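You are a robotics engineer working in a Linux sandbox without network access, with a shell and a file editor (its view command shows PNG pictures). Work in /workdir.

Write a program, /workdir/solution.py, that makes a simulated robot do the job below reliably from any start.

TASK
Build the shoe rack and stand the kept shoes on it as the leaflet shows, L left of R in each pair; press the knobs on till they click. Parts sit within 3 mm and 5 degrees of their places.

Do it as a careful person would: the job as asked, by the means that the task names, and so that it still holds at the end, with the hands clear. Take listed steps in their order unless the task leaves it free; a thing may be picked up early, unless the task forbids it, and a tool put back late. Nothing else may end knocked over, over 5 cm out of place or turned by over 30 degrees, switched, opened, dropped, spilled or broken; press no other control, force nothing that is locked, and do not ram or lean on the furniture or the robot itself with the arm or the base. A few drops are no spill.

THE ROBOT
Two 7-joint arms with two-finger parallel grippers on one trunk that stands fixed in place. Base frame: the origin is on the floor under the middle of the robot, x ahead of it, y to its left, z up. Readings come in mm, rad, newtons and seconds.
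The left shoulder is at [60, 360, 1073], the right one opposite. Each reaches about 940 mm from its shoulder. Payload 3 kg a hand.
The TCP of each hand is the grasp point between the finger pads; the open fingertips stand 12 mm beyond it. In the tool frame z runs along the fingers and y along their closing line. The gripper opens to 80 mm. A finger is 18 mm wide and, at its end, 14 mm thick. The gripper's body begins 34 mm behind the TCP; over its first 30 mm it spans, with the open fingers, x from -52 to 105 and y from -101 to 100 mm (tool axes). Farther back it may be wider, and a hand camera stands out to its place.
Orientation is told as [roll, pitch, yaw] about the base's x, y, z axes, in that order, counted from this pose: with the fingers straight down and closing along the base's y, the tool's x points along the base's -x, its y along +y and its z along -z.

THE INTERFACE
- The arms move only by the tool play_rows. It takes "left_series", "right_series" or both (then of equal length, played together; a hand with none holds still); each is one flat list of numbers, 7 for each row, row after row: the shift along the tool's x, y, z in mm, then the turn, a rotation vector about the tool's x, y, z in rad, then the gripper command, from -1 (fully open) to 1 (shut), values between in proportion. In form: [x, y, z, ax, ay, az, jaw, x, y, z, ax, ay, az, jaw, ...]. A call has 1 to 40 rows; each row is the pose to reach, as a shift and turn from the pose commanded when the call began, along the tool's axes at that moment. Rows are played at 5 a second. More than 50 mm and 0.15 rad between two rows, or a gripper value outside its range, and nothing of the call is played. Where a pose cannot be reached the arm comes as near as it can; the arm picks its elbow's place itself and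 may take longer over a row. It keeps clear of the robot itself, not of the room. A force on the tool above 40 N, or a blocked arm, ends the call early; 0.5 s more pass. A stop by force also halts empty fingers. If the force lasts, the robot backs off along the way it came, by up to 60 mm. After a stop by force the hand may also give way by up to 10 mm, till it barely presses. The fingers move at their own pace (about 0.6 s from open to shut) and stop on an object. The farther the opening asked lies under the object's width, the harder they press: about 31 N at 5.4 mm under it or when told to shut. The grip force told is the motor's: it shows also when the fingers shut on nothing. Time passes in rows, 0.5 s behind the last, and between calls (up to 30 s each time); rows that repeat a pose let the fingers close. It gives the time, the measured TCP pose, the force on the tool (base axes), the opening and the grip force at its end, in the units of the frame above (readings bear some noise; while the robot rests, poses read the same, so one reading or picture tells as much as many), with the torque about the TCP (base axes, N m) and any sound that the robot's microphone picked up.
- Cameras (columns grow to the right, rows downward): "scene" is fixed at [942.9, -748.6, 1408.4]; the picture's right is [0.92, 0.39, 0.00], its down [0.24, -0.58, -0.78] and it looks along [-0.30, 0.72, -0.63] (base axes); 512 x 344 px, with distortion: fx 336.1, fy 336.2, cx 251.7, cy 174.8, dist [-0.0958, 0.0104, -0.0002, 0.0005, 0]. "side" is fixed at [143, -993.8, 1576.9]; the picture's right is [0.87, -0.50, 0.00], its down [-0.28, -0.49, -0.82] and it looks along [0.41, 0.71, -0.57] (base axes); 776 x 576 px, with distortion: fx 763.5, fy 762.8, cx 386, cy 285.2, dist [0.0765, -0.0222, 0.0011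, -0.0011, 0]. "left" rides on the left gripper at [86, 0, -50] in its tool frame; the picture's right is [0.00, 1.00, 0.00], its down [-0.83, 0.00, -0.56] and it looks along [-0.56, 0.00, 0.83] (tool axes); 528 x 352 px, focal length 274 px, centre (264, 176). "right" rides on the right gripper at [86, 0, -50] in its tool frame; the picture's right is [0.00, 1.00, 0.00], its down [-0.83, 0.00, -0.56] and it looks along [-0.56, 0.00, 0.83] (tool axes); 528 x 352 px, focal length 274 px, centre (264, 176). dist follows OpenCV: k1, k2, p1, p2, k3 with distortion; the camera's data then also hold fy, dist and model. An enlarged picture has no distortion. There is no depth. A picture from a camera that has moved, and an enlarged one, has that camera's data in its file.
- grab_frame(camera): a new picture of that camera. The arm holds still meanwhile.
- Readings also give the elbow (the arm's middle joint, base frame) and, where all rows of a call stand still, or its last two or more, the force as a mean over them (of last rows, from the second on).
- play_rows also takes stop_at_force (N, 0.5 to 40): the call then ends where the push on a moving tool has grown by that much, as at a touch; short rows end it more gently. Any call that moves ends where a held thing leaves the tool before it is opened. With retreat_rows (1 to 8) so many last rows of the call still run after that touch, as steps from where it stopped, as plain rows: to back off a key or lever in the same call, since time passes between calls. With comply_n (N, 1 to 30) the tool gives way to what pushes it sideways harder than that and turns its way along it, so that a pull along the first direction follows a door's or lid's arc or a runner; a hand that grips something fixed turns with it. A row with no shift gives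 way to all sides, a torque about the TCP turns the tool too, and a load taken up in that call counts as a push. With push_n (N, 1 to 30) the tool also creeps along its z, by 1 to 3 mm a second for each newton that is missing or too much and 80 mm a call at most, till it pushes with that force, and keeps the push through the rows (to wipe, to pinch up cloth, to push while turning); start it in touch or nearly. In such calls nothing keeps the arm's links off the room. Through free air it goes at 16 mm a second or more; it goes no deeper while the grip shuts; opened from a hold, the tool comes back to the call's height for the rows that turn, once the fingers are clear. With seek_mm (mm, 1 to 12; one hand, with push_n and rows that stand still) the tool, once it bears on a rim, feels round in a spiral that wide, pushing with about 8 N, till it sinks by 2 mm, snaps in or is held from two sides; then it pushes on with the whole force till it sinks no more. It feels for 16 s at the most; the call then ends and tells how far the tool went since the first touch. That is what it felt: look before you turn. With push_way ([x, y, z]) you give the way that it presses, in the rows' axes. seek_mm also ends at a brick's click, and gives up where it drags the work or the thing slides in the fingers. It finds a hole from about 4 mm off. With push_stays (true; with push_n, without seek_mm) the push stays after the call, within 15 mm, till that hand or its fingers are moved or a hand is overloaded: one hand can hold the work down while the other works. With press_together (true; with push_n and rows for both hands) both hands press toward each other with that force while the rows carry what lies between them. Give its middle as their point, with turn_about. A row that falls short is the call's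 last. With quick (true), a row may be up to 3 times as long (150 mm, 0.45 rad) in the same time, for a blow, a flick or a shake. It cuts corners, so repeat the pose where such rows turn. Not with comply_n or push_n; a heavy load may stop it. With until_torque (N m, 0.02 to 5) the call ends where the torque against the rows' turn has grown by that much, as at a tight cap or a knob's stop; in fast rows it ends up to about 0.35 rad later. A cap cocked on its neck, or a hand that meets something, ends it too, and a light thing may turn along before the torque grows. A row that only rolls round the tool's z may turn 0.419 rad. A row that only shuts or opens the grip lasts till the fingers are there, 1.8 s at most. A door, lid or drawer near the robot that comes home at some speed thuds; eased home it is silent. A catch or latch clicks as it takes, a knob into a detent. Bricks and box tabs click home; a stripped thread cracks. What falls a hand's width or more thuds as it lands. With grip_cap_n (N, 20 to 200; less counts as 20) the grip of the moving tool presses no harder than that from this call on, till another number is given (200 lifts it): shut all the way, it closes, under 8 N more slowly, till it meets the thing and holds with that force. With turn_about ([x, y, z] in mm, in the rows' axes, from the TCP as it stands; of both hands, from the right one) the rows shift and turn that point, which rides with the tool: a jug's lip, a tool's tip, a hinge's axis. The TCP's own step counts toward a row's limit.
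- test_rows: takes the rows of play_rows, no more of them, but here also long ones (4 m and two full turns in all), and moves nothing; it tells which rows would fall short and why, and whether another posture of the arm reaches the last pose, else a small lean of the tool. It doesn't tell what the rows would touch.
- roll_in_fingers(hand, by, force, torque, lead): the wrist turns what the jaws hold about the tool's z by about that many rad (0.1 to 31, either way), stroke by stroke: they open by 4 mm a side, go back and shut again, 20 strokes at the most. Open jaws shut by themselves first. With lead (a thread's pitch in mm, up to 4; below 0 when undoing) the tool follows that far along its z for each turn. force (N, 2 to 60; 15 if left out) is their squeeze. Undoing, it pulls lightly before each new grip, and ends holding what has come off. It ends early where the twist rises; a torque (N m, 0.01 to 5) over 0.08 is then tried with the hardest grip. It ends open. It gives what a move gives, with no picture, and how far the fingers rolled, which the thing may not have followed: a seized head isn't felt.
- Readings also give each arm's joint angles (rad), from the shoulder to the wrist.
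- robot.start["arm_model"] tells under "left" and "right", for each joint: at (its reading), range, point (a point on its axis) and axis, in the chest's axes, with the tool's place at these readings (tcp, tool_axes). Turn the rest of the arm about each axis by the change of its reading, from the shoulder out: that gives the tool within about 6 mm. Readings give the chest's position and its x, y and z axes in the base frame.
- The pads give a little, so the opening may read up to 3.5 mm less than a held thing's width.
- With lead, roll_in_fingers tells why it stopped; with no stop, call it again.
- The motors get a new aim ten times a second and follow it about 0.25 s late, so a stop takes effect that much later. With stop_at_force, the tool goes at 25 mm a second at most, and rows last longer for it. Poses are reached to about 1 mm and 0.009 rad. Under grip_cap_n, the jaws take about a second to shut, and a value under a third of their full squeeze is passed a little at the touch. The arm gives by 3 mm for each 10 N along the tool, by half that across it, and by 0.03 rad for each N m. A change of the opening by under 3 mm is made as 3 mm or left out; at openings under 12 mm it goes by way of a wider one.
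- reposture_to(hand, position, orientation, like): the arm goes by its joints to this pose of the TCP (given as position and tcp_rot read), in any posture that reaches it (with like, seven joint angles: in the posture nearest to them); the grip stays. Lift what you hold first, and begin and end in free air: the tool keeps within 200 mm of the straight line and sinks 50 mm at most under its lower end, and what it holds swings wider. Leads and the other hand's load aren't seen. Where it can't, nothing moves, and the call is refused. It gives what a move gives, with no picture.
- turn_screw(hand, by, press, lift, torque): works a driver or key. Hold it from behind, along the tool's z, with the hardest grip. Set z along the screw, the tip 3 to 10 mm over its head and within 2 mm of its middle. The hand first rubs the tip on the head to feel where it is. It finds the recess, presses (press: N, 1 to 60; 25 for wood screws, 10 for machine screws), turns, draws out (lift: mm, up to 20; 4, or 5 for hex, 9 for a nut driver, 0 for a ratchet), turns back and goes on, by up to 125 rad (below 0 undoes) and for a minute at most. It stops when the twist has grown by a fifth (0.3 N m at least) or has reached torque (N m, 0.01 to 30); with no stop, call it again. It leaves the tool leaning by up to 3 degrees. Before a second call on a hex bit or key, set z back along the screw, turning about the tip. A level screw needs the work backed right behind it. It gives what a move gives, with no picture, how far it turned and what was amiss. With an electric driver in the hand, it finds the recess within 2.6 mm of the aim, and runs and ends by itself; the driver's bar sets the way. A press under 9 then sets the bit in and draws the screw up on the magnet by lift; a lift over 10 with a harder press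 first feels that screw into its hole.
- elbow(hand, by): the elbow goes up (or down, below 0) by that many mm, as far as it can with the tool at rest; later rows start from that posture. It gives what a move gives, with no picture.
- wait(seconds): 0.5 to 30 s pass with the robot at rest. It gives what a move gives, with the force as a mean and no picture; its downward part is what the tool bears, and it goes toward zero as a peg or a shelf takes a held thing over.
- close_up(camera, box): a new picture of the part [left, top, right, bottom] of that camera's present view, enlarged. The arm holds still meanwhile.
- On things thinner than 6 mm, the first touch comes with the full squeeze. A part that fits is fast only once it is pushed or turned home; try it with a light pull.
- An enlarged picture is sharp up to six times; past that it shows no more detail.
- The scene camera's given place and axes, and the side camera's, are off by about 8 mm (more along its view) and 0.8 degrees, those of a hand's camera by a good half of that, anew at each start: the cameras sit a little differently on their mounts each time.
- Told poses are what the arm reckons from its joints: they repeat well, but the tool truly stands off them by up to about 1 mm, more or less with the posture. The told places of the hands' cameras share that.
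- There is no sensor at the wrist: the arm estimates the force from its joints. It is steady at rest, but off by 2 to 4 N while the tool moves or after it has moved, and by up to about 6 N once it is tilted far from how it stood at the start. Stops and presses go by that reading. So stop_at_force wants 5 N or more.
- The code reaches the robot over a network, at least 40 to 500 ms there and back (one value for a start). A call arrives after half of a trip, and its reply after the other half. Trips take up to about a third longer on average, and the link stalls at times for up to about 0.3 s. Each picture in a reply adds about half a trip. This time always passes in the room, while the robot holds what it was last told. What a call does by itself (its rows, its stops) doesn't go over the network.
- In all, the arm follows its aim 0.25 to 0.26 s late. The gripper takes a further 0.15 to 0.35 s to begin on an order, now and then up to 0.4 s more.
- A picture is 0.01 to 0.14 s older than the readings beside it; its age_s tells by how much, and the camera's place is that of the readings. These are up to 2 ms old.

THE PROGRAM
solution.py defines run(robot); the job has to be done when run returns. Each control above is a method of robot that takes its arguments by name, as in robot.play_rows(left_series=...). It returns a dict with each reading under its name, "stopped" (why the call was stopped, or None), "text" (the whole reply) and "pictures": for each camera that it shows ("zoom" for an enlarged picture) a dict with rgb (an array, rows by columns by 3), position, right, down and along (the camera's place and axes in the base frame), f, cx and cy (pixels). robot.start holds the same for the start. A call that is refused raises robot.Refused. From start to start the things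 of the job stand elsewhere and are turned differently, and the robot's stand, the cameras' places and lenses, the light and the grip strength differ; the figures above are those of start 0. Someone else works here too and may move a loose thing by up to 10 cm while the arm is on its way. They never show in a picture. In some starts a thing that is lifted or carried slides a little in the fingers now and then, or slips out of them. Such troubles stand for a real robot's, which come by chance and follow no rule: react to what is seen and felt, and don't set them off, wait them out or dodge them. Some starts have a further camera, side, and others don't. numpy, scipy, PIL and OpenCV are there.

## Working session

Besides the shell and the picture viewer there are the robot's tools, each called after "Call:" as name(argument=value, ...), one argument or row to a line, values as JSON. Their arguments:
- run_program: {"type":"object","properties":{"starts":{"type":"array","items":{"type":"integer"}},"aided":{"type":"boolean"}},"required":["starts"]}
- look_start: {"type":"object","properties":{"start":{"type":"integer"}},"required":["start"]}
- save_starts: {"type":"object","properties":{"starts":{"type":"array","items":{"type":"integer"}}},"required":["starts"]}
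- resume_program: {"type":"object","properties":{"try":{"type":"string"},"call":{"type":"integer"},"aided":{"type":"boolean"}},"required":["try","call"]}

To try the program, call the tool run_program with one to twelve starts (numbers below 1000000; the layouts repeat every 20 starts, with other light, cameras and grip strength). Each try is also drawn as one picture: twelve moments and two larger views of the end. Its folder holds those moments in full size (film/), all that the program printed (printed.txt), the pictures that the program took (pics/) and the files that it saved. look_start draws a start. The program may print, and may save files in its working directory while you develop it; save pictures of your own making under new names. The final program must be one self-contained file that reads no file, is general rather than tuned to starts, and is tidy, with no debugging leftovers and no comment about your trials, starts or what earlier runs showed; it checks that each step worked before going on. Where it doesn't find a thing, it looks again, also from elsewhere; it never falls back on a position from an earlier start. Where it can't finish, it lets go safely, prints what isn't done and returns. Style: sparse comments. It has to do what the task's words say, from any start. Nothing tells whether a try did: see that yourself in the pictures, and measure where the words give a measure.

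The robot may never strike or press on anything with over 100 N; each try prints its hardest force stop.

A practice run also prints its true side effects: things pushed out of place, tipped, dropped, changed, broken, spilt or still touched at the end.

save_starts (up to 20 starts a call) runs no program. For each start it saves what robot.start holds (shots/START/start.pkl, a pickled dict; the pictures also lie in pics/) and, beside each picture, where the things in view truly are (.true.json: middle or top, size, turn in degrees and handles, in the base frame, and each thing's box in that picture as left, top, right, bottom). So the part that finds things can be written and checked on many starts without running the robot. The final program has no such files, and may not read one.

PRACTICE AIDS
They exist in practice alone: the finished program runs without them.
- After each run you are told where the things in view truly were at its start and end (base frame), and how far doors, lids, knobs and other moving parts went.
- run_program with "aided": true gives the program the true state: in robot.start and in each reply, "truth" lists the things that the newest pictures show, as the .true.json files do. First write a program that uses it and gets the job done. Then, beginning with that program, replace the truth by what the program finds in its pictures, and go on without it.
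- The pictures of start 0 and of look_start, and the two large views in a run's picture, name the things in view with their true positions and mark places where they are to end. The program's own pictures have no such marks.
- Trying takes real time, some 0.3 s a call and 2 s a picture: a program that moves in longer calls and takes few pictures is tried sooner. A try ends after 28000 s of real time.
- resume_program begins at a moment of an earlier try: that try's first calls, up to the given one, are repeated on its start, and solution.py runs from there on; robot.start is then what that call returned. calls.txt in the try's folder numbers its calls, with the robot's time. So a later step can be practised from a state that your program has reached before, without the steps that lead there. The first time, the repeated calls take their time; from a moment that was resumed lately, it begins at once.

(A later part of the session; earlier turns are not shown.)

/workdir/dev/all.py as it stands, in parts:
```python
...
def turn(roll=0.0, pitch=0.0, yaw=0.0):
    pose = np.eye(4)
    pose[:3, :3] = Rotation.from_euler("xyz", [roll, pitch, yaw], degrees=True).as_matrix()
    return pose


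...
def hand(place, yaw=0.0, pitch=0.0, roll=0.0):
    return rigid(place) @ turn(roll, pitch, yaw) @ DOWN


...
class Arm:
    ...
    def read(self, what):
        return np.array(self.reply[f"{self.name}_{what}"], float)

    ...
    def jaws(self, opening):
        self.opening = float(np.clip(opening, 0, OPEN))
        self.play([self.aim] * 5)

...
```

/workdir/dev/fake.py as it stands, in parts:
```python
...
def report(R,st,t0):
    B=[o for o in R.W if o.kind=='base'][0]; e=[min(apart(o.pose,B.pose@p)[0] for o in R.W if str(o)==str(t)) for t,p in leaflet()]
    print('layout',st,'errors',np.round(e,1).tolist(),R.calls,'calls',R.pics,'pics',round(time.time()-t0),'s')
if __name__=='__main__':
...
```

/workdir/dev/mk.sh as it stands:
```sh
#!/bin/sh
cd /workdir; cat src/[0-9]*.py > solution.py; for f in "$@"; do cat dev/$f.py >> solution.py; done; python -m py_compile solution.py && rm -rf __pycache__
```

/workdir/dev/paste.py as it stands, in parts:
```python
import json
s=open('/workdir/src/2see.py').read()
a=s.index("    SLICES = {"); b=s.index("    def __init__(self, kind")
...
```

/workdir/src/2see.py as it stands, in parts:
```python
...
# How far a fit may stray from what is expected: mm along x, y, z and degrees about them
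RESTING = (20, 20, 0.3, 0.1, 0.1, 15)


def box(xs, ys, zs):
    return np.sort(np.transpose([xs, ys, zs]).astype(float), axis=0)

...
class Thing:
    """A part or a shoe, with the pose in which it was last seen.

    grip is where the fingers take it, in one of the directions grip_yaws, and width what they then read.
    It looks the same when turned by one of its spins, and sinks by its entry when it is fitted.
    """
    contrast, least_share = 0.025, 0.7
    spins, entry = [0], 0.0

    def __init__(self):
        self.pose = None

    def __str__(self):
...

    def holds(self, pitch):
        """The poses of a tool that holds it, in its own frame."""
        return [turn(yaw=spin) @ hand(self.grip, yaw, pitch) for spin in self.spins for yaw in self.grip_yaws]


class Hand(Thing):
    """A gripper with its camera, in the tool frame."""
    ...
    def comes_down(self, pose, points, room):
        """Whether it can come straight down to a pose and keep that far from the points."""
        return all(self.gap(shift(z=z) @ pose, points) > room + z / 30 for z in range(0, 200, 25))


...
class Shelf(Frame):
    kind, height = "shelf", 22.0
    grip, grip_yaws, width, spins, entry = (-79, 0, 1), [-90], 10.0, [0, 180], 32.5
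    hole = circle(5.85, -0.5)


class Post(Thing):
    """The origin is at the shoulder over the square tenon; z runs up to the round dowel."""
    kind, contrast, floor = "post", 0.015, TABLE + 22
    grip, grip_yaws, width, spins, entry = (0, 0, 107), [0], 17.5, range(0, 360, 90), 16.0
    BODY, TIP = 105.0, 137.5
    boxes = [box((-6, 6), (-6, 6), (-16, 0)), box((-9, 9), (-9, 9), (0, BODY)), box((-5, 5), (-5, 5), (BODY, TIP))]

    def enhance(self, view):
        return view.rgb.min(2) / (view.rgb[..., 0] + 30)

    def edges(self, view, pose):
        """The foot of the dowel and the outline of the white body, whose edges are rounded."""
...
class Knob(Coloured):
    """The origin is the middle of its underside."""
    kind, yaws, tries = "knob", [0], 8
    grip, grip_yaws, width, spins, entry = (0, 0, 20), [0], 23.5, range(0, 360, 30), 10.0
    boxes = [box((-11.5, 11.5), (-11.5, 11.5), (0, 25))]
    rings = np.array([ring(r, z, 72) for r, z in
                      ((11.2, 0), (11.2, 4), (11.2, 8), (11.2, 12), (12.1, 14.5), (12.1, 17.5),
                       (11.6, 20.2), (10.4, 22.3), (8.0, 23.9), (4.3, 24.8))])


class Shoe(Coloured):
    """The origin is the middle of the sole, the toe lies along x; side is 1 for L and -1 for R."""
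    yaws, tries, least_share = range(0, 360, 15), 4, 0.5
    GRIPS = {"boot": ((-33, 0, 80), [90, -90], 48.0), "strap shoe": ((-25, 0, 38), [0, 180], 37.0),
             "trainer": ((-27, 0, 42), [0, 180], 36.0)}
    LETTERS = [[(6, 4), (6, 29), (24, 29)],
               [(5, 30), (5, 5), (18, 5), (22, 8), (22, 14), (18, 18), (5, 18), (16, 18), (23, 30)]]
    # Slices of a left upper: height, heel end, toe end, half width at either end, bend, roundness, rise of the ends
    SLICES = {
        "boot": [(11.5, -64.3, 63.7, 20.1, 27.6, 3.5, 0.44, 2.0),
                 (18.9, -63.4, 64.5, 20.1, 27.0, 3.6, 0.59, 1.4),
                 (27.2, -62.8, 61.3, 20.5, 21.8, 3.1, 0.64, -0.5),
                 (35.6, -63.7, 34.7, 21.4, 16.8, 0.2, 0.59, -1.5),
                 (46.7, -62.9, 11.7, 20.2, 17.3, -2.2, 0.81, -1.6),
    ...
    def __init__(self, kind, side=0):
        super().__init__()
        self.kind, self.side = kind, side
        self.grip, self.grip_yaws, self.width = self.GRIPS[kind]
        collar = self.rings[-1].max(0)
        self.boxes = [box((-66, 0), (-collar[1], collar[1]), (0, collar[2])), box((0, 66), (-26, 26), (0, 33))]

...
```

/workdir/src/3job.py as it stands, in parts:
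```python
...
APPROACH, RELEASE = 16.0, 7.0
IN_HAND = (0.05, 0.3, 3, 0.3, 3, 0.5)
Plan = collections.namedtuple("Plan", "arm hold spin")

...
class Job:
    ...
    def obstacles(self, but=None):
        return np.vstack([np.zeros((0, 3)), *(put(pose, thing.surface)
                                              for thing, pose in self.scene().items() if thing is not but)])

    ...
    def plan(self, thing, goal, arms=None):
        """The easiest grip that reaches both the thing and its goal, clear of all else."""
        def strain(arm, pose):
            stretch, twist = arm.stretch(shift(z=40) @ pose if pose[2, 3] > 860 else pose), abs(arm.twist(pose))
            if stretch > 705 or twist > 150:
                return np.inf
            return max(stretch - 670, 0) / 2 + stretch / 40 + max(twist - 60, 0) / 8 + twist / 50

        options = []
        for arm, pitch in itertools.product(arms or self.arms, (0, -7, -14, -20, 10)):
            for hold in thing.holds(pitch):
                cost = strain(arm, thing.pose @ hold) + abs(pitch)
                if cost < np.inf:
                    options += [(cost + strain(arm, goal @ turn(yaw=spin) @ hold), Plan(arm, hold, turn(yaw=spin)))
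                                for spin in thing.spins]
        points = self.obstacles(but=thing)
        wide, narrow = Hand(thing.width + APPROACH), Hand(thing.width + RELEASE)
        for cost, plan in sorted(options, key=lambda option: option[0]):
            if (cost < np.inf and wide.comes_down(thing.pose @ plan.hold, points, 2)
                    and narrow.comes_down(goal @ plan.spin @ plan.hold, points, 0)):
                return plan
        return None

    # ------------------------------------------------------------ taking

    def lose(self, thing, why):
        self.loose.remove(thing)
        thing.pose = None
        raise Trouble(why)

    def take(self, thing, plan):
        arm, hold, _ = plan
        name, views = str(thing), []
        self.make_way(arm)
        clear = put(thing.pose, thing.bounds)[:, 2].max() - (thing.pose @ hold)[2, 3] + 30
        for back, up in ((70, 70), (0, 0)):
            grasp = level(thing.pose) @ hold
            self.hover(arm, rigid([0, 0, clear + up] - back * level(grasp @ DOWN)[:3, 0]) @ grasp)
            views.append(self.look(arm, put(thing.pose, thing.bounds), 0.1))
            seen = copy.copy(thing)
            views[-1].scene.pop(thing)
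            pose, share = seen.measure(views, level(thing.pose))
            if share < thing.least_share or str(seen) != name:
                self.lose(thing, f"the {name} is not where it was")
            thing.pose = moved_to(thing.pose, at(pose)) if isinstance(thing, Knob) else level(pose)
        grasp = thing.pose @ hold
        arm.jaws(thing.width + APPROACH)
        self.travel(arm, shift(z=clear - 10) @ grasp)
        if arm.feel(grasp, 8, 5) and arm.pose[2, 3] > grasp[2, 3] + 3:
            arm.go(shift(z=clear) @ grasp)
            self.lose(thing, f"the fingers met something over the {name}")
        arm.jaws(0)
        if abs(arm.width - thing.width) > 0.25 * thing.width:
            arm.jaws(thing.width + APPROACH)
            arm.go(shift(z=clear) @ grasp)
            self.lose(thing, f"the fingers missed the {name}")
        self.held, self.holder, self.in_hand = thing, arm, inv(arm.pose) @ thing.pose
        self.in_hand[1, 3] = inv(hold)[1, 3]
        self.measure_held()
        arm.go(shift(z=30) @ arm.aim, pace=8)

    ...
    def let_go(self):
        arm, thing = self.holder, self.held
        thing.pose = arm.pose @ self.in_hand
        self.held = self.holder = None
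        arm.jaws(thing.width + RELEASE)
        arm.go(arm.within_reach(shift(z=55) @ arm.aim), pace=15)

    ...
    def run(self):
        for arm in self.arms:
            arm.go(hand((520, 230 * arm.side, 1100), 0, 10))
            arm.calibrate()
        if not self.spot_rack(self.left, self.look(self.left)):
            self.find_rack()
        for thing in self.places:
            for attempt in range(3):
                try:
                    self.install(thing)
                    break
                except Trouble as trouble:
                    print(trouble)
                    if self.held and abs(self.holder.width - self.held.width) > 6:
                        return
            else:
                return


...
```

```bash
cd /workdir && python - <<'E'
s=open('src/2see.py').read()
s=s.replace('''RESTING = (20, 20, 0.3, 0.1, 0.1, 15)
''','''RESTING = (20, 20, 0.3, 0.1, 0.1, 15)

# Where the fingers take a thing, in which directions, what they then read and how far the tool may lean
Grip = collections.namedtuple("Grip", "place yaws width pitches", defaults=[(0, -7, -14, -20, 10)])
''')
s=s.replace('''    grip is where the fingers take it, in one of the directions grip_yaws, and width what they then read.
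''','')
s=s.replace('''    def holds(self, pitch):
        """The poses of a tool that holds it, in its own frame."""
        return [turn(yaw=spin) @ hand(self.grip, yaw, pitch) for spin in self.spins for yaw in self.grip_yaws]
''','''    def holds(self):
        """The poses of a tool that holds it, in its own frame, each with its width and its drawback."""
        for rank, grip in enumerate(self.grips):
            for spin, yaw, pitch in itertools.product(self.spins, grip.yaws, grip.pitches):
                yield turn(yaw=spin) @ hand(grip.place, yaw, pitch), grip.width, 25 * rank + abs(pitch)
''')
s=s.replace("grip, grip_yaws, width, spins, entry = (-79, 0, 1), [-90], 10.0, [0, 180], 32.5","grips, spins, entry = [Grip((-79, 0, 1), [-90], 10.0)], [0, 180], 32.5")
s=s.replace("grip, grip_yaws, width, spins, entry = (0, 0, 107), [0], 17.5, range(0, 360, 90), 16.0","grips, spins, entry = [Grip((0, 0, 107), [0], 17.5)], range(0, 360, 90), 16.0")
s=s.replace("grip, grip_yaws, width, spins, entry = (0, 0, 20), [0], 23.5, range(0, 360, 30), 10.0","grips, spins, entry = [Grip((0, 0, 20), [0], 23.5)], range(0, 360, 30), 10.0")
s=s.replace('''    GRIPS = {"boot": ((-33, 0, 80), [90, -90], 48.0), "strap shoe": ((-25, 0, 38), [0, 180], 37.0),
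             "trainer": ((-27, 0, 42), [0, 180], 36.0)}
''','''    GRIPS = {"boot": [Grip((-33, 0, 80), [90, -90], 48.0)],
             "strap shoe": [Grip((-25, 0, 38), [0, 180], 37.0), Grip((-59.5, 0, 38), [90, -90], 10.5, (0, -7))],
             "trainer": [Grip((-27, 0, 42), [0, 180], 36.0), Grip((-59.2, 0, 47), [90, -90], 10.5, (0, -7))]}
''')
s=s.replace("self.grip, self.grip_yaws, self.width = self.GRIPS[kind]","self.grips = self.GRIPS[kind]")
open('src/2see.py','w').write(s)
s=open('src/3job.py').read()
s=s.replace('"arm hold spin"','"arm hold width spin"')
a=s.index("        options = []"); b=s.index("    # ------------------------------------------------------------ taking")
s=s[:a]+'''        options = []
        for arm, (hold, width, drawback) in itertools.product(arms or self.arms, thing.holds()):
            cost = strain(arm, thing.pose @ hold) + drawback
            if cost < np.inf:
                options += [(cost + strain(arm, goal @ spin @ hold), Plan(arm, hold, width, spin))
                            for spin in (turn(yaw=yaw) for yaw in thing.spins)]
        points = self.obstacles(but=thing)
        for cost, plan in sorted(options, key=lambda option: option[0]):
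            if (cost < np.inf and Hand(plan.width + APPROACH).comes_down(thing.pose @ plan.hold, points, 2)
                    and Hand(plan.width + RELEASE).comes_down(goal @ plan.spin @ plan.hold, points, 0)):
                return plan
        return None

'''+s[b:]
s=s.replace("arm, hold, _ = plan","arm, hold, width, _ = plan")
s=s.replace("arm.jaws(thing.width + APPROACH)","arm.jaws(width + APPROACH)").replace("abs(arm.width - thing.width) > 0.25 * thing.width","abs(arm.width - width) > 2 + 0.15 * width")
s=s.replace("arm.jaws(thing.width + RELEASE)","arm.jaws(self.way.width + RELEASE)").replace("self.held.width","self.way.width")
open('src/3job.py','w').write(s)
E
dev/mk.sh dbg; cd dev; export OMP_NUM_THREADS=1; (python fake.py 0 1 2 3 4 5 6 7 8 9 2>&1 | grep -v "hits boot\|^off" |uniq > /tmp/a.txt &  python fake.py 10 11 12 13 14 15 16 17 18 19 2>&1 | grep -v "hits boot\|^off" | uniq > /tmp/b.txt; wait); cat /tmp/a.txt /tmp/b.txt | cut -c1-130 | grep -v "hand hits"; cat /tmp/a.txt /tmp/b.txt | grep "hand hits" | sort | uniq -c
```

```text
Traceback (most recent call last):
  File "/workdir/dev/fake.py", line 93, in <module>
    t0=time.time(); R=Fake(st); run(R); report(R,st,t0)
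                                ~~~^^^
  File "/workdir/dev/all.py", line 1184, in run
    Job(robot).run()
    ~~~~~~~~~~~~~~^^
  File "/workdir/dev/all.py", line 1173, in run
    self.install(thing)
    ~~~~~~~~~~~~^^^^^^^
  File "/workdir/dev/all.py", line 1158, in install
    self.take(thing, self.way)
    ~~~~~~~~~^^^^^^^^^^^^^^^^^
  File "/workdir/dev/all.py", line 1027, in take
    arm.jaws(0)
    ~~~~~~~~^^^
  File "/workdir/dev/all.py", line 380, in jaws
    self.play([self.aim] * 5)
    ~~~~~~~~~^^^^^^^^^^^^^^^^
  File "/workdir/dev/all.py", line 343, in play
    self.reply = self.robot.play_rows(**self.series(poses[:count]), **options)
                 ~~~~~~~~~~~~~~~~~~~~^^^^^^^^^^^^^^^^^^^^^^^^^^^^^^^^^^^^^^^^^
  File "/workdir/dev/fake.py", line 51, in play_rows
    if len(q): s.h[n]=(o,inv(s.P[n])@o.pose); w=o.width
                                                ^^^^^^^
AttributeError: 'Shoe' object has no attribute 'width'
Traceback (most recent call last):
  File "/workdir/dev/fake.py", line 93, in <module>
    t0=time.time(); R=Fake(st); run(R); report(R,st,t0)
                                ~~~^^^
  File "/workdir/dev/all.py", line 1184, in run
    Job(robot).run()
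    ~~~~~~~~~~~~~~^^
  File "/workdir/dev/all.py", line 1173, in run
    self.install(thing)
    ~~~~~~~~~~~~^^^^^^^
  File "/workdir/dev/all.py", line 1158, in install
    self.take(thing, self.way)
    ~~~~~~~~~^^^^^^^^^^^^^^^^^
  File "/workdir/dev/all.py", line 1027, in take
    arm.jaws(0)
    ~~~~~~~~^^^
  File "/workdir/dev/all.py", line 380, in jaws
    self.play([self.aim] * 5)
    ~~~~~~~~~^^^^^^^^^^^^^^^^
  File "/workdir/dev/all.py", line 343, in play
    self.reply = self.robot.play_rows(**self.series(poses[:count]), **options)
                 ~~~~~~~~~~~~~~~~~~~~^^^^^^^^^^^^^^^^^^^^^^^^^^^^^^^^^^^^^^^^^
  File "/workdir/dev/fake.py", line 51, in play_rows
    if len(q): s.h[n]=(o,inv(s.P[n])@o.pose); w=o.width
                                                ^^^^^^^
AttributeError: 'Shoe' object has no attribute 'width'
```

```bash
cd /workdir && wc -l src/*; sed -i 's/w=o.width/w=min(o.grips,key=lambda g:norm(put(o.pose,g.place)-at(s.P[n]))).width/' dev/fake.py; cd dev; cat > allfake.sh <<'E'
#!/bin/sh
cd /workdir/dev; export OMP_NUM_THREADS=1
python fake.py 0 1 2 3 4 5 6 7 8 9 2>&1 | grep -v "hits boot\|^off" |uniq > /tmp/a.txt &  python fake.py 10 11 12 13 14 15 16 17 18 19 2>&1 | grep -v "hits boot\|^off" | uniq > /tmp/b.txt; wait; cat /tmp/a.txt /tmp/b.txt | cut -c1-130 | grep -v "hand hits"; cat /tmp/a.txt /tmp/b.txt | grep "hand hits" | sort | uniq -c
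E
chmod +x allfake.sh; sed -i "s/np.round(e,1).tolist()/' '.join(str(round(x)) for x in e)/" fake.py; ./allfake.sh
```

```text
  411 src/1core.py
  390 src/2see.py
  383 src/3job.py
 1184 total
the post is not where it was
layout 0 errors 2 2 366 75 354 69 444 289 323 190 230 467 310 425 266 81 calls 36 pics 10 s
layout 1 errors 3 2 3 3 3 3 5 5 7 10 11 11 11 11 11 408 calls 164 pics 52 s
no grip takes the strap shoe R to its place
layout 2 errors 3 2 1 2 3 3 4 5 5 8 8 9 314 418 280 339 calls 138 pics 39 s
layout 3 errors 3 2 3 3 3 3 6 9 5 8 10 10 10 11 11 410 calls 165 pics 49 s
layout 4 errors 3 2 1 3 3 3 6 5 7 9 12 12 12 12 12 408 calls 164 pics 47 s
layout 5 errors 3 2 2 3 3 3 6 8 5 8 10 9 9 10 11 410 calls 164 pics 49 s
layout 6 errors 3 3 3 3 3 3 5 8 8 10 9 11 10 12 12 403 calls 164 pics 52 s
layout 7 errors 3 2 3 3 3 3 5 4 7 9 12 12 12 12 11 408 calls 164 pics 46 s
layout 8 errors 3 2 1 3 3 3 5 8 4 10 10 10 10 11 12 408 calls 164 pics 47 s
layout 9 errors 2 2 3 3 3 3 6 9 5 9 10 10 9 11 11 410 calls 164 pics 49 s
layout 10 errors 2 2 3 3 3 3 6 5 4 8 10 9 10 8 9 413 calls 168 pics 50 s
layout 11 errors 3 2 3 3 3 3 6 5 7 10 12 12 12 12 12 410 calls 165 pics 53 s
layout 12 errors 3 3 1 3 4 3 5 8 4 8 9 9 9 11 11 406 calls 164 pics 48 s
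the post is not where it was
layout 13 errors 2 2 1 68 136 65 427 298 310 199 215 477 316 428 273 104 calls 44 pics 13 s
layout 14 errors 3 2 3 3 3 3 5 5 4 7 10 9 9 8 8 408 calls 164 pics 50 s
layout 15 errors 2 2 3 3 3 3 5 8 4 9 10 10 10 10 11 408 calls 164 pics 48 s
the post is not where it was
layout 16 errors 3 2 3 3 136 92 427 301 301 205 204 465 304 420 261 128 calls 53 pics 18 s
layout 17 errors 3 3 3 3 3 3 6 5 7 10 12 12 12 12 12 410 calls 165 pics 44 s
layout 18 errors 3 3 3 3 3 3 5 8 8 9 12 13 11 12 12 402 calls 164 pics 41 s
no grip takes the strap shoe R to its place
layout 19 errors 2 3 1 2 2 3 5 7 8 9 11 12 295 415 266 338 calls 138 pics 47 s
```

Call:
run_program(
  starts=[1,6,14,18],
  aided=true,
)

```text
start 1: the program ran to its end; ended at 391 s after 206 calls; force stops 0; side effects: none; picture: runs/014_start1/film.png
truly, at the start (base frame, mm): shoe rack base middle [656.0, 51.0, 757.0], turned -90.0 degrees; slatted rack shelf middle [629.0, 494.0, 751.0], turned 124.0 degrees; rack post middle [487.0, 262.0, 823.0], turned -89.0 degrees; rack post middle [562.0, 263.0, 823.0], turned -89.0 degrees; rack post middle [637.0, 265.0, 823.0], turned -89.0 degrees; rack post middle [712.0, 266.0, 823.0], turned -89.0 degrees; toddler boot middle [685.0, -346.0, 784.0], turned -86.0 degrees; toddler boot middle [523.0, -179.0, 784.0], turned -93.0 degrees; toddler strap shoe middle [523.0, -263.0, 767.0], turned -87.0 degrees; toddler strap shoe middle [685.0, -179.0, 767.0], turned -92.0 degrees; toddler trainer middle [523.0, -346.0, 774.0], turned -94.0 degrees; toddler trainer middle [685.0, -262.0, 774.0], turned -88.0 degrees; rack knob middle [499.0, 97.0, 756.0], turned 81.0 degrees; rack knob middle [491.0, 43.0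, 756.0], turned 81.0 degrees; rack knob middle [483.0, -10.0, 756.0], turned 81.0 degrees; rack knob middle [475.0, -63.0, 756.0], turned 81.0 degrees
truly, at the end (base frame, mm): shoe rack base middle [656.0, 51.0, 757.0], turned -90.0 degrees; slatted rack shelf middle [684.0, 120.0, 850.0], turned 35.0 degrees; rack post middle [725.0, -95.0, 835.0], turned -90.0 degrees; rack post middle [727.0, 200.0, 835.0], turned -90.0 degrees; rack post middle [589.0, -96.0, 835.0], turned -90.0 degrees; rack post middle [587.0, 194.0, 835.0], turned -90.0 degrees; toddler boot middle [654.0, 82.0, 801.0], turned -89.0 degrees; toddler boot middle [655.0, 19.0, 801.0], turned -90.0 degrees; toddler strap shoe middle [523.0, -263.0, 767.0], turned -87.0 degrees; toddler strap shoe middle [685.0, -179.0, 767.0], turned -92.0 degrees; toddler trainer middle [523.0, -346.0, 774.0], turned -94.0 degrees; toddler trainer middle [685.0, -262.0, 774.0], turned -88.0 degrees; rack knob middle [499.0, 97.0, 756.0], turned 81.0 degrees; rack knob middle [491.0, 43.0, 756.0], turned 81.0 degrees; rack knob middle [483.0, -10.0, 756.0], turned 81.0 degrees; rack knob middle [475.0, -63.0, 756.0], turned 81.0 degrees
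off post 0.9081632653061225 3.49055580235875 0.8458732592544216
the shelf did not go down on the posts
stopped in row 6 (left hand): the held thing left the tool; the commanded pose is now the measured one

start 6: the program ran to its end; ended at 660 s after 365 calls; force stops 0; side effects: rack knob3 is still touched; picture: runs/014_start6/film.png
truly, at the start (base frame, mm): shoe rack base middle [586.0, 100.0, 757.0], turned -91.0 degrees; slatted rack shelf middle [521.0, 493.0, 751.0], turned -100.0 degrees; rack post middle [417.0, 333.0, 823.0], turned -94.0 degrees; rack post middle [492.0, 329.0, 823.0], turned -94.0 degrees; rack post middle [567.0, 324.0, 823.0], turned -94.0 degrees; rack post middle [642.0, 320.0, 823.0], turned -94.0 degrees; toddler boot middle [587.0, -299.0, 784.0], turned -88.0 degrees; toddler boot middle [430.0, -127.0, 784.0], turned -95.0 degrees; toddler strap shoe middle [427.0, -211.0, 767.0], turned -89.0 degrees; toddler strap shoe middle [592.0, -132.0, 767.0], turned -94.0 degrees; toddler trainer middle [425.0, -294.0, 774.0], turned -96.0 degrees; toddler trainer middle [589.0, -215.0, 774.0], turned -90.0 degrees; rack knob middle [430.0, 200.0, 756.0], turned 81.0 degrees; rack knob middle [422.0, 146.0, 756.0], turned 81.0 degrees; rack knob middle [414.0, 93.0, 756.0], turned 81.0 degrees; rack knob middle [405.0, 40.0, 756.0], turned 81.0 degrees
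truly, at the end (base frame, mm): shoe rack base middle [590.0, 77.0, 757.0], turned -94.0 degrees; slatted rack shelf middle [584.0, 70.0, 899.0], turned 176.0 degrees; rack post middle [653.0, -83.0, 850.0], turned -77.0 degrees; rack post middle [665.0, 216.0, 836.0], turned -94.0 degrees; rack post middle [495.0, -138.0, 757.0], turned 6.0 degrees; rack post middle [529.0, 225.0, 836.0], turned -94.0 degrees; toddler boot middle [593.0, 108.0, 801.0], turned -92.0 degrees; toddler boot middle [587.0, 47.0, 801.0], turned -94.0 degrees; toddler strap shoe middle [427.0, -211.0, 767.0], turned -89.0 degrees; toddler strap shoe middle [592.0, -132.0, 767.0], turned -94.0 degrees; toddler trainer middle [425.0, -294.0, 774.0], turned -96.0 degrees; toddler trainer middle [589.0, -215.0, 774.0], turned -90.0 degrees; rack knob middle [430.0, 200.0, 756.0], turned 81.0 degrees; rack knob middle [422.0, 146.0, 756.0], turned 81.0 degrees; rack knob middle [414.0, 93.0, 756.0], turned 81.0 degrees; rack knob middle [550.0, 68.0, 1095.0], turned -39.0 degrees
off post 0.9191919191919192 3.3954307971956523 0.6272706844265838
the shelf did not go down on the posts
the shelf did not go down on the posts
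off shelf 0.7851801742905715 4.103621859477854 1.588889877741627
the left arm fell short
the rack's base is not in sight
the right arm fell short

start 14: the program ran to its end; ended at 406 s after 197 calls; force stops 0; side effects: none; picture: runs/014_start14/film.png
truly, at the start (base frame, mm): shoe rack base middle [604.0, 9.0, 757.0], turned -92.0 degrees; slatted rack shelf middle [554.0, 446.0, 751.0], turned 3.0 degrees; rack post middle [464.0, 237.0, 823.0], turned -93.0 degrees; rack post middle [539.0, 234.0, 823.0], turned -93.0 degrees; rack post middle [614.0, 230.0, 823.0], turned -93.0 degrees; rack post middle [689.0, 227.0, 823.0], turned -93.0 degrees; toddler boot middle [636.0, -401.0, 784.0], turned -84.0 degrees; toddler boot middle [468.0, -240.0, 784.0], turned -91.0 degrees; toddler strap shoe middle [471.0, -324.0, 767.0], turned -85.0 degrees; toddler strap shoe middle [630.0, -234.0, 767.0], turned -90.0 degrees; toddler trainer middle [474.0, -407.0, 774.0], turned -92.0 degrees; toddler trainer middle [633.0, -317.0, 774.0], turned -86.0 degrees; rack knob middle [444.0, 60.0, 756.0], turned 82.0 degrees; rack knob middle [436.0, 7.0, 756.0], turned 82.0 degrees; rack knob middle [429.0, -47.0, 756.0], turned 82.0 degrees; rack knob middle [422.0, -100.0, 756.0], turned 82.0 degrees
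truly, at the end (base frame, mm): shoe rack base middle [604.0, 9.0, 757.0], turned -92.0 degrees; slatted rack shelf middle [554.0, 446.0, 751.0], turned 3.0 degrees; rack post middle [666.0, -141.0, 835.0], turned -92.0 degrees; rack post middle [678.0, 153.0, 835.0], turned -92.0 degrees; rack post middle [529.0, -135.0, 835.0], turned -92.0 degrees; rack post middle [542.0, 159.0, 835.0], turned -92.0 degrees; toddler boot middle [604.0, 40.0, 801.0], turned -91.0 degrees; toddler boot middle [600.0, -24.0, 801.0], turned -93.0 degrees; toddler strap shoe middle [471.0, -324.0, 767.0], turned -85.0 degrees; toddler strap shoe middle [630.0, -234.0, 767.0], turned -90.0 degrees; toddler trainer middle [474.0, -407.0, 774.0], turned -92.0 degrees; toddler trainer middle [633.0, -317.0, 774.0], turned -86.0 degrees; rack knob middle [444.0, 60.0, 756.0], turned 82.0 degrees; rack knob middle [436.0, 7.0, 756.0], turned 82.0 degrees; rack knob middle [429.0, -47.0, 756.0], turned 82.0 degrees; rack knob middle [422.0, -100.0, 756.0], turned 82.0 degrees
off post 0.9191919191919192 2.532028769672068 0.5759505797817285
stopped in row 4 (left hand): the arm was blocked (forearm on something outside); the commanded pose is now the measured one
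the fingers met something over the shelf
stopped in row 3 (left hand): the arm was blocked (forearm on something outside); the commanded pose is now the measured one

start 18: the program ran to its end; ended at 653 s after 418 calls; force stops 0; side effects: rack knob3 is still touched; picture: runs/014_start18/film.png
truly, at the start (base frame, mm): shoe rack base middle [556.0, 103.0, 757.0], turned -89.0 degrees; slatted rack shelf middle [575.0, 485.0, 751.0], turned -86.0 degrees; rack post middle [415.0, 328.0, 823.0], turned -90.0 degrees; rack post middle [490.0, 328.0, 823.0], turned -90.0 degrees; rack post middle [565.0, 328.0, 823.0], turned -90.0 degrees; rack post middle [640.0, 328.0, 823.0], turned -90.0 degrees; toddler boot middle [577.0, -294.0, 784.0], turned -87.0 degrees; toddler boot middle [417.0, -125.0, 784.0], turned -94.0 degrees; toddler strap shoe middle [416.0, -209.0, 767.0], turned -88.0 degrees; toddler strap shoe middle [579.0, -127.0, 767.0], turned -93.0 degrees; toddler trainer middle [415.0, -292.0, 774.0], turned -95.0 degrees; toddler trainer middle [578.0, -210.0, 774.0], turned -89.0 degrees; rack knob middle [408.0, 194.0, 756.0], turned 86.0 degrees; rack knob middle [405.0, 140.0, 756.0], turned 86.0 degrees; rack knob middle [401.0, 86.0, 756.0], turned 86.0 degrees; rack knob middle [398.0, 33.0, 756.0], turned 86.0 degrees
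truly, at the end (base frame, mm): shoe rack base middle [557.0, 95.0, 757.0], turned -90.0 degrees; slatted rack shelf middle [744.0, 34.0, 816.0], turned -4.0 degrees; rack post middle [645.0, -103.0, 789.0], turned -92.0 degrees; rack post middle [667.0, 183.0, 787.0], turned -85.0 degrees; rack post middle [488.0, -52.0, 835.0], turned -90.0 degrees; rack post middle [487.0, 214.0, 838.0], turned -91.0 degrees; toddler boot middle [553.0, 129.0, 801.0], turned -90.0 degrees; toddler boot middle [553.0, 66.0, 801.0], turned -90.0 degrees; toddler strap shoe middle [416.0, -209.0, 767.0], turned -88.0 degrees; toddler strap shoe middle [579.0, -133.0, 767.0], turned -94.0 degrees; toddler trainer middle [415.0, -292.0, 774.0], turned -95.0 degrees; toddler trainer middle [578.0, -210.0, 774.0], turned -89.0 degrees; rack knob middle [408.0, 194.0, 756.0], turned 86.0 degrees; rack knob middle [405.0, 140.0, 756.0], turned 86.0 degrees; rack knob middle [401.0, 86.0, 756.0], turned 86.0 degrees; rack knob middle [681.0, -400.0, 1094.0], turned 63.0 degrees
off boot L 0.8282126370424517 4.421862384275536 0.18220181033211336
off boot R 0.8630969688906537 4.1923730368268215 0.4169685948295407
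the right arm fell short
the rack's base is not in sight
the rack's base is not in sight
```

```bash
cd /workdir; cat > dev/lg <<'E'
#!/bin/sh
# lg RUN FROM TO [grep]
awk -v a=$2 -v b=$3 '$1>=a && $1<=b' /workdir/runs/$1/log.txt | grep -v "notice" | grep -E "${4:-.}" | sed -e 's/stopped in row [0-9]* ([a-z]* hand): the force on the tool changed by as much as was asked; the c*/TOUCH/; s/spot_rack-measure_rack base/rack/; s/-measure_held/-held/; s/-measure_rack base/-rack/; s/  */ /g; s/\[ /[/g; s/ \]/]/g' | cut -c1-170
E
chmod +x dev/lg; dev/lg 014_start1 76 300 | grep -v "take post\|take-feel\|fit[0-9]* rack"
```

```text
 84 take-jaws right [486.7, 259.3, 869.2] [0. 0. 91.] F [-0.7, -1.0, 1.3] w 17.2 36.8 t149
 85 fit45 take-held post [39] s0.90 [0. 0.6 0.6] [0.2 -0.3 0.1] err [-0.9 -1.] z -0.6 yaw 0.0 tilt 0.3/0
 91 fit47 line_up-held post [41, 42] s0.93 [0. 0.2 0.] [0. -0.1 0.1] err [-0.5 -1.3] z -0.3 yaw 0.2 tilt 0.4/0
 91 fit48 line_up-rack [41] s1.00 [1.3 -0.8 0.] [-0. -0. -0.] err [-0.6 -1.1] z -0.2 yaw 0.4 tilt 0.0/0
 93 lower-feel right [725.2, -96.7, 881.3] [0. 1. 90.] F [-1.2, -1.1, 4.4] w 17.2 37.1 t169
 98 fit50 inspect post [44] s0.79 [0.7 0. -1.4] [0.2 0.4 1.4] err [-1.1 0.7] z -1.3 yaw 1.8 tilt 0.2/0
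 109 take-jaws left [562.9, 264.6, 868.9] [0. 0. -89.] F [1.1, -0.1, 0.6] w 17.2 36.9 t205
 110 fit59 take-held post [48] s0.90 [-0. 1. 0.2] [0.3 -0.1 0.2] err [1.7 1.9] z -0.5 yaw -0.3 tilt 0.3/1
 116 fit61 line_up-held post [50, 51] s0.94 [-0. 0.1 0.1] [0.3 -0. -0.2] err [1. 1.5] z 0.0 yaw -0.3 tilt 0.4/0
 116 fit62 line_up-rack [50] s1.00 [2. 1.4 0.] [0. -0. 0.] err [2.3 1.8] z -0.2 yaw 0.6 tilt 0.0/0
 118 lower-feel left [723.6, 199.4, 880.9] [1. 0. -89.] F [0.8, -0.8, 6.5] w 17.2 36.8 t224
 123 fit64 inspect post [53] s0.81 [1. -0.3 -1.7] [-0.4 -0.2 0.7] err [-0.5 0.] z -0.3 yaw 0.5 tilt 0.4/0
 133 take-jaws left [638.3, 267.2, 868.2] [-0. -0. -89.] F [-0.1, -0.9, 3.1] w 17.2 36.9 t257
 134 fit71 take-held post [57] s0.90 [-0. 0.8 0.2] [0.2 -0.1 0.1] err [0.7 1.6] z -0.5 yaw 0.3 tilt 0.3/1
 140 fit73 line_up-held post [59, 60] s0.94 [-0. 0.3 -0.] [0.2 -0. 0.] err [1.1 1.3] z -0.6 yaw -0.4 tilt 0.1/0
 140 fit74 line_up-rack [59] s1.00 [0.8 1.6 0.] [-0. 0. 0.] err [1.1 2.] z -0.2 yaw 0.6 tilt 0.0/0
 142 lower-feel left [590.1, -94.7, 880.1] [0. 0. -89.] F [-0.1, 1.8, 8.0] w 17.2 37.0 t276
 147 fit76 inspect post [62] s0.92 [1.2 -0.5 -1.3] [0.3 0.5 0.] err [1.7 -0.3] z -1.9 yaw -0.6 tilt 0.3/0
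 157 take-jaws left [713.2, 268.4, 868.9] [0. 0. -88.] F [1.2, -0.6, 1.3] w 17.2 36.8 t309
 158 fit83 take-held post [66] s0.85 [-0. 0.8 0.2] [0.3 -0.1 0.1] err [1. 2.4] z -0.5 yaw 0.9 tilt 0.3/1
 164 fit85 line_up-held post [68, 69] s0.94 [-0. 0. -0.5] [0.1 -0.1 -0.] err [1.2 1.6] z 0.3 yaw 0.6 tilt 0.1/0
 164 fit86 line_up-rack [68] s0.98 [1.4 1.3 0.] [0. 0. -0.] err [1.7 1.8] z -0.2 yaw 0.5 tilt 0.0/0
 166 lower-feel left [588.1, 199.2, 880.9] [1. 0. -89.] F [-0.5, 0.8, 8.1] w 17.2 36.6 t328
 171 fit88 inspect post [71] s0.91 [2.3 1.7 -2.1] [-0.5 0.5 -0.5] err [0.5 0.7] z -2.0 yaw -0.6 tilt 0.3/0
 171 PRINT off post 0.9081632653061225 3.49055580235875 0.8458732592544216
 176 fit90 take shelf [74] s0.98 [1.1 0.3 -0.5] [-0. 0. -0.1] err [0.4 0.1] z -1.5 yaw 0.1 tilt 0.0/0
 178 fit91 take shelf [74, 75] s0.97 [-0. 0. -0.2] [0.1 0. 0.] err [0.4 0.1] z -1.7 yaw 0.1 tilt 0.1/0
 182 take-jaws left [673.5, 428.5, 761.6] [0. 0. 34.] F [0.9, 0.2, 2.3] w 9.9 37.3 t359
 183 fit92 take-held shelf [76] s0.97 [0. -0.3 -0.] [-0.1 0.1 -0.5] err [-0. 0.4] z -1.6 yaw 0.6 tilt 0.1/0
 191 fit94 fit_shelf-rack [78, 79, 80] s0.85 [0.2 1.1 -1.7] [-0.2 0.1 -0.] err [-0.6 -1.3] z -2.0 yaw 0.4 tilt 0.2/0
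 196 fit95 fit_shelf-held shelf [81, 82, 83, 84] s0.53 [2.3 -4.5 2.4] [-7.5 4.5 0.1] err [-3. 3.8] z 18.2 yaw 0.2 tilt 8.9/4
 201 fit96 fit_shelf-held shelf [85, 86, 87, 88] s0.49 [12.8 3.6 6.1] [5.3 -0.5 0.2] err [-0.9 15.4] z -4.2 yaw -0.1 tilt 4.2/4
 204 lower-feel left [577.0, 35.8, 940.5] [-2. -4. -89.] F [0.2, -1.1, 0.9] w 9.6 36.7 TOUCH t387
 205 PRINT the shelf did not go down on the posts
 206 travel-go left [545.3, 146.5, 977.9] [-3. -4. -89.] F [1.0, 1.2, 0.8] w 0.0 28.3 stopped in row 6 (left hand): the held thing left the tool; the commanded pose is no
 206 PRINT stopped in row 6 (left hand): the held thing left the tool; the commanded pose is now the measured one
```

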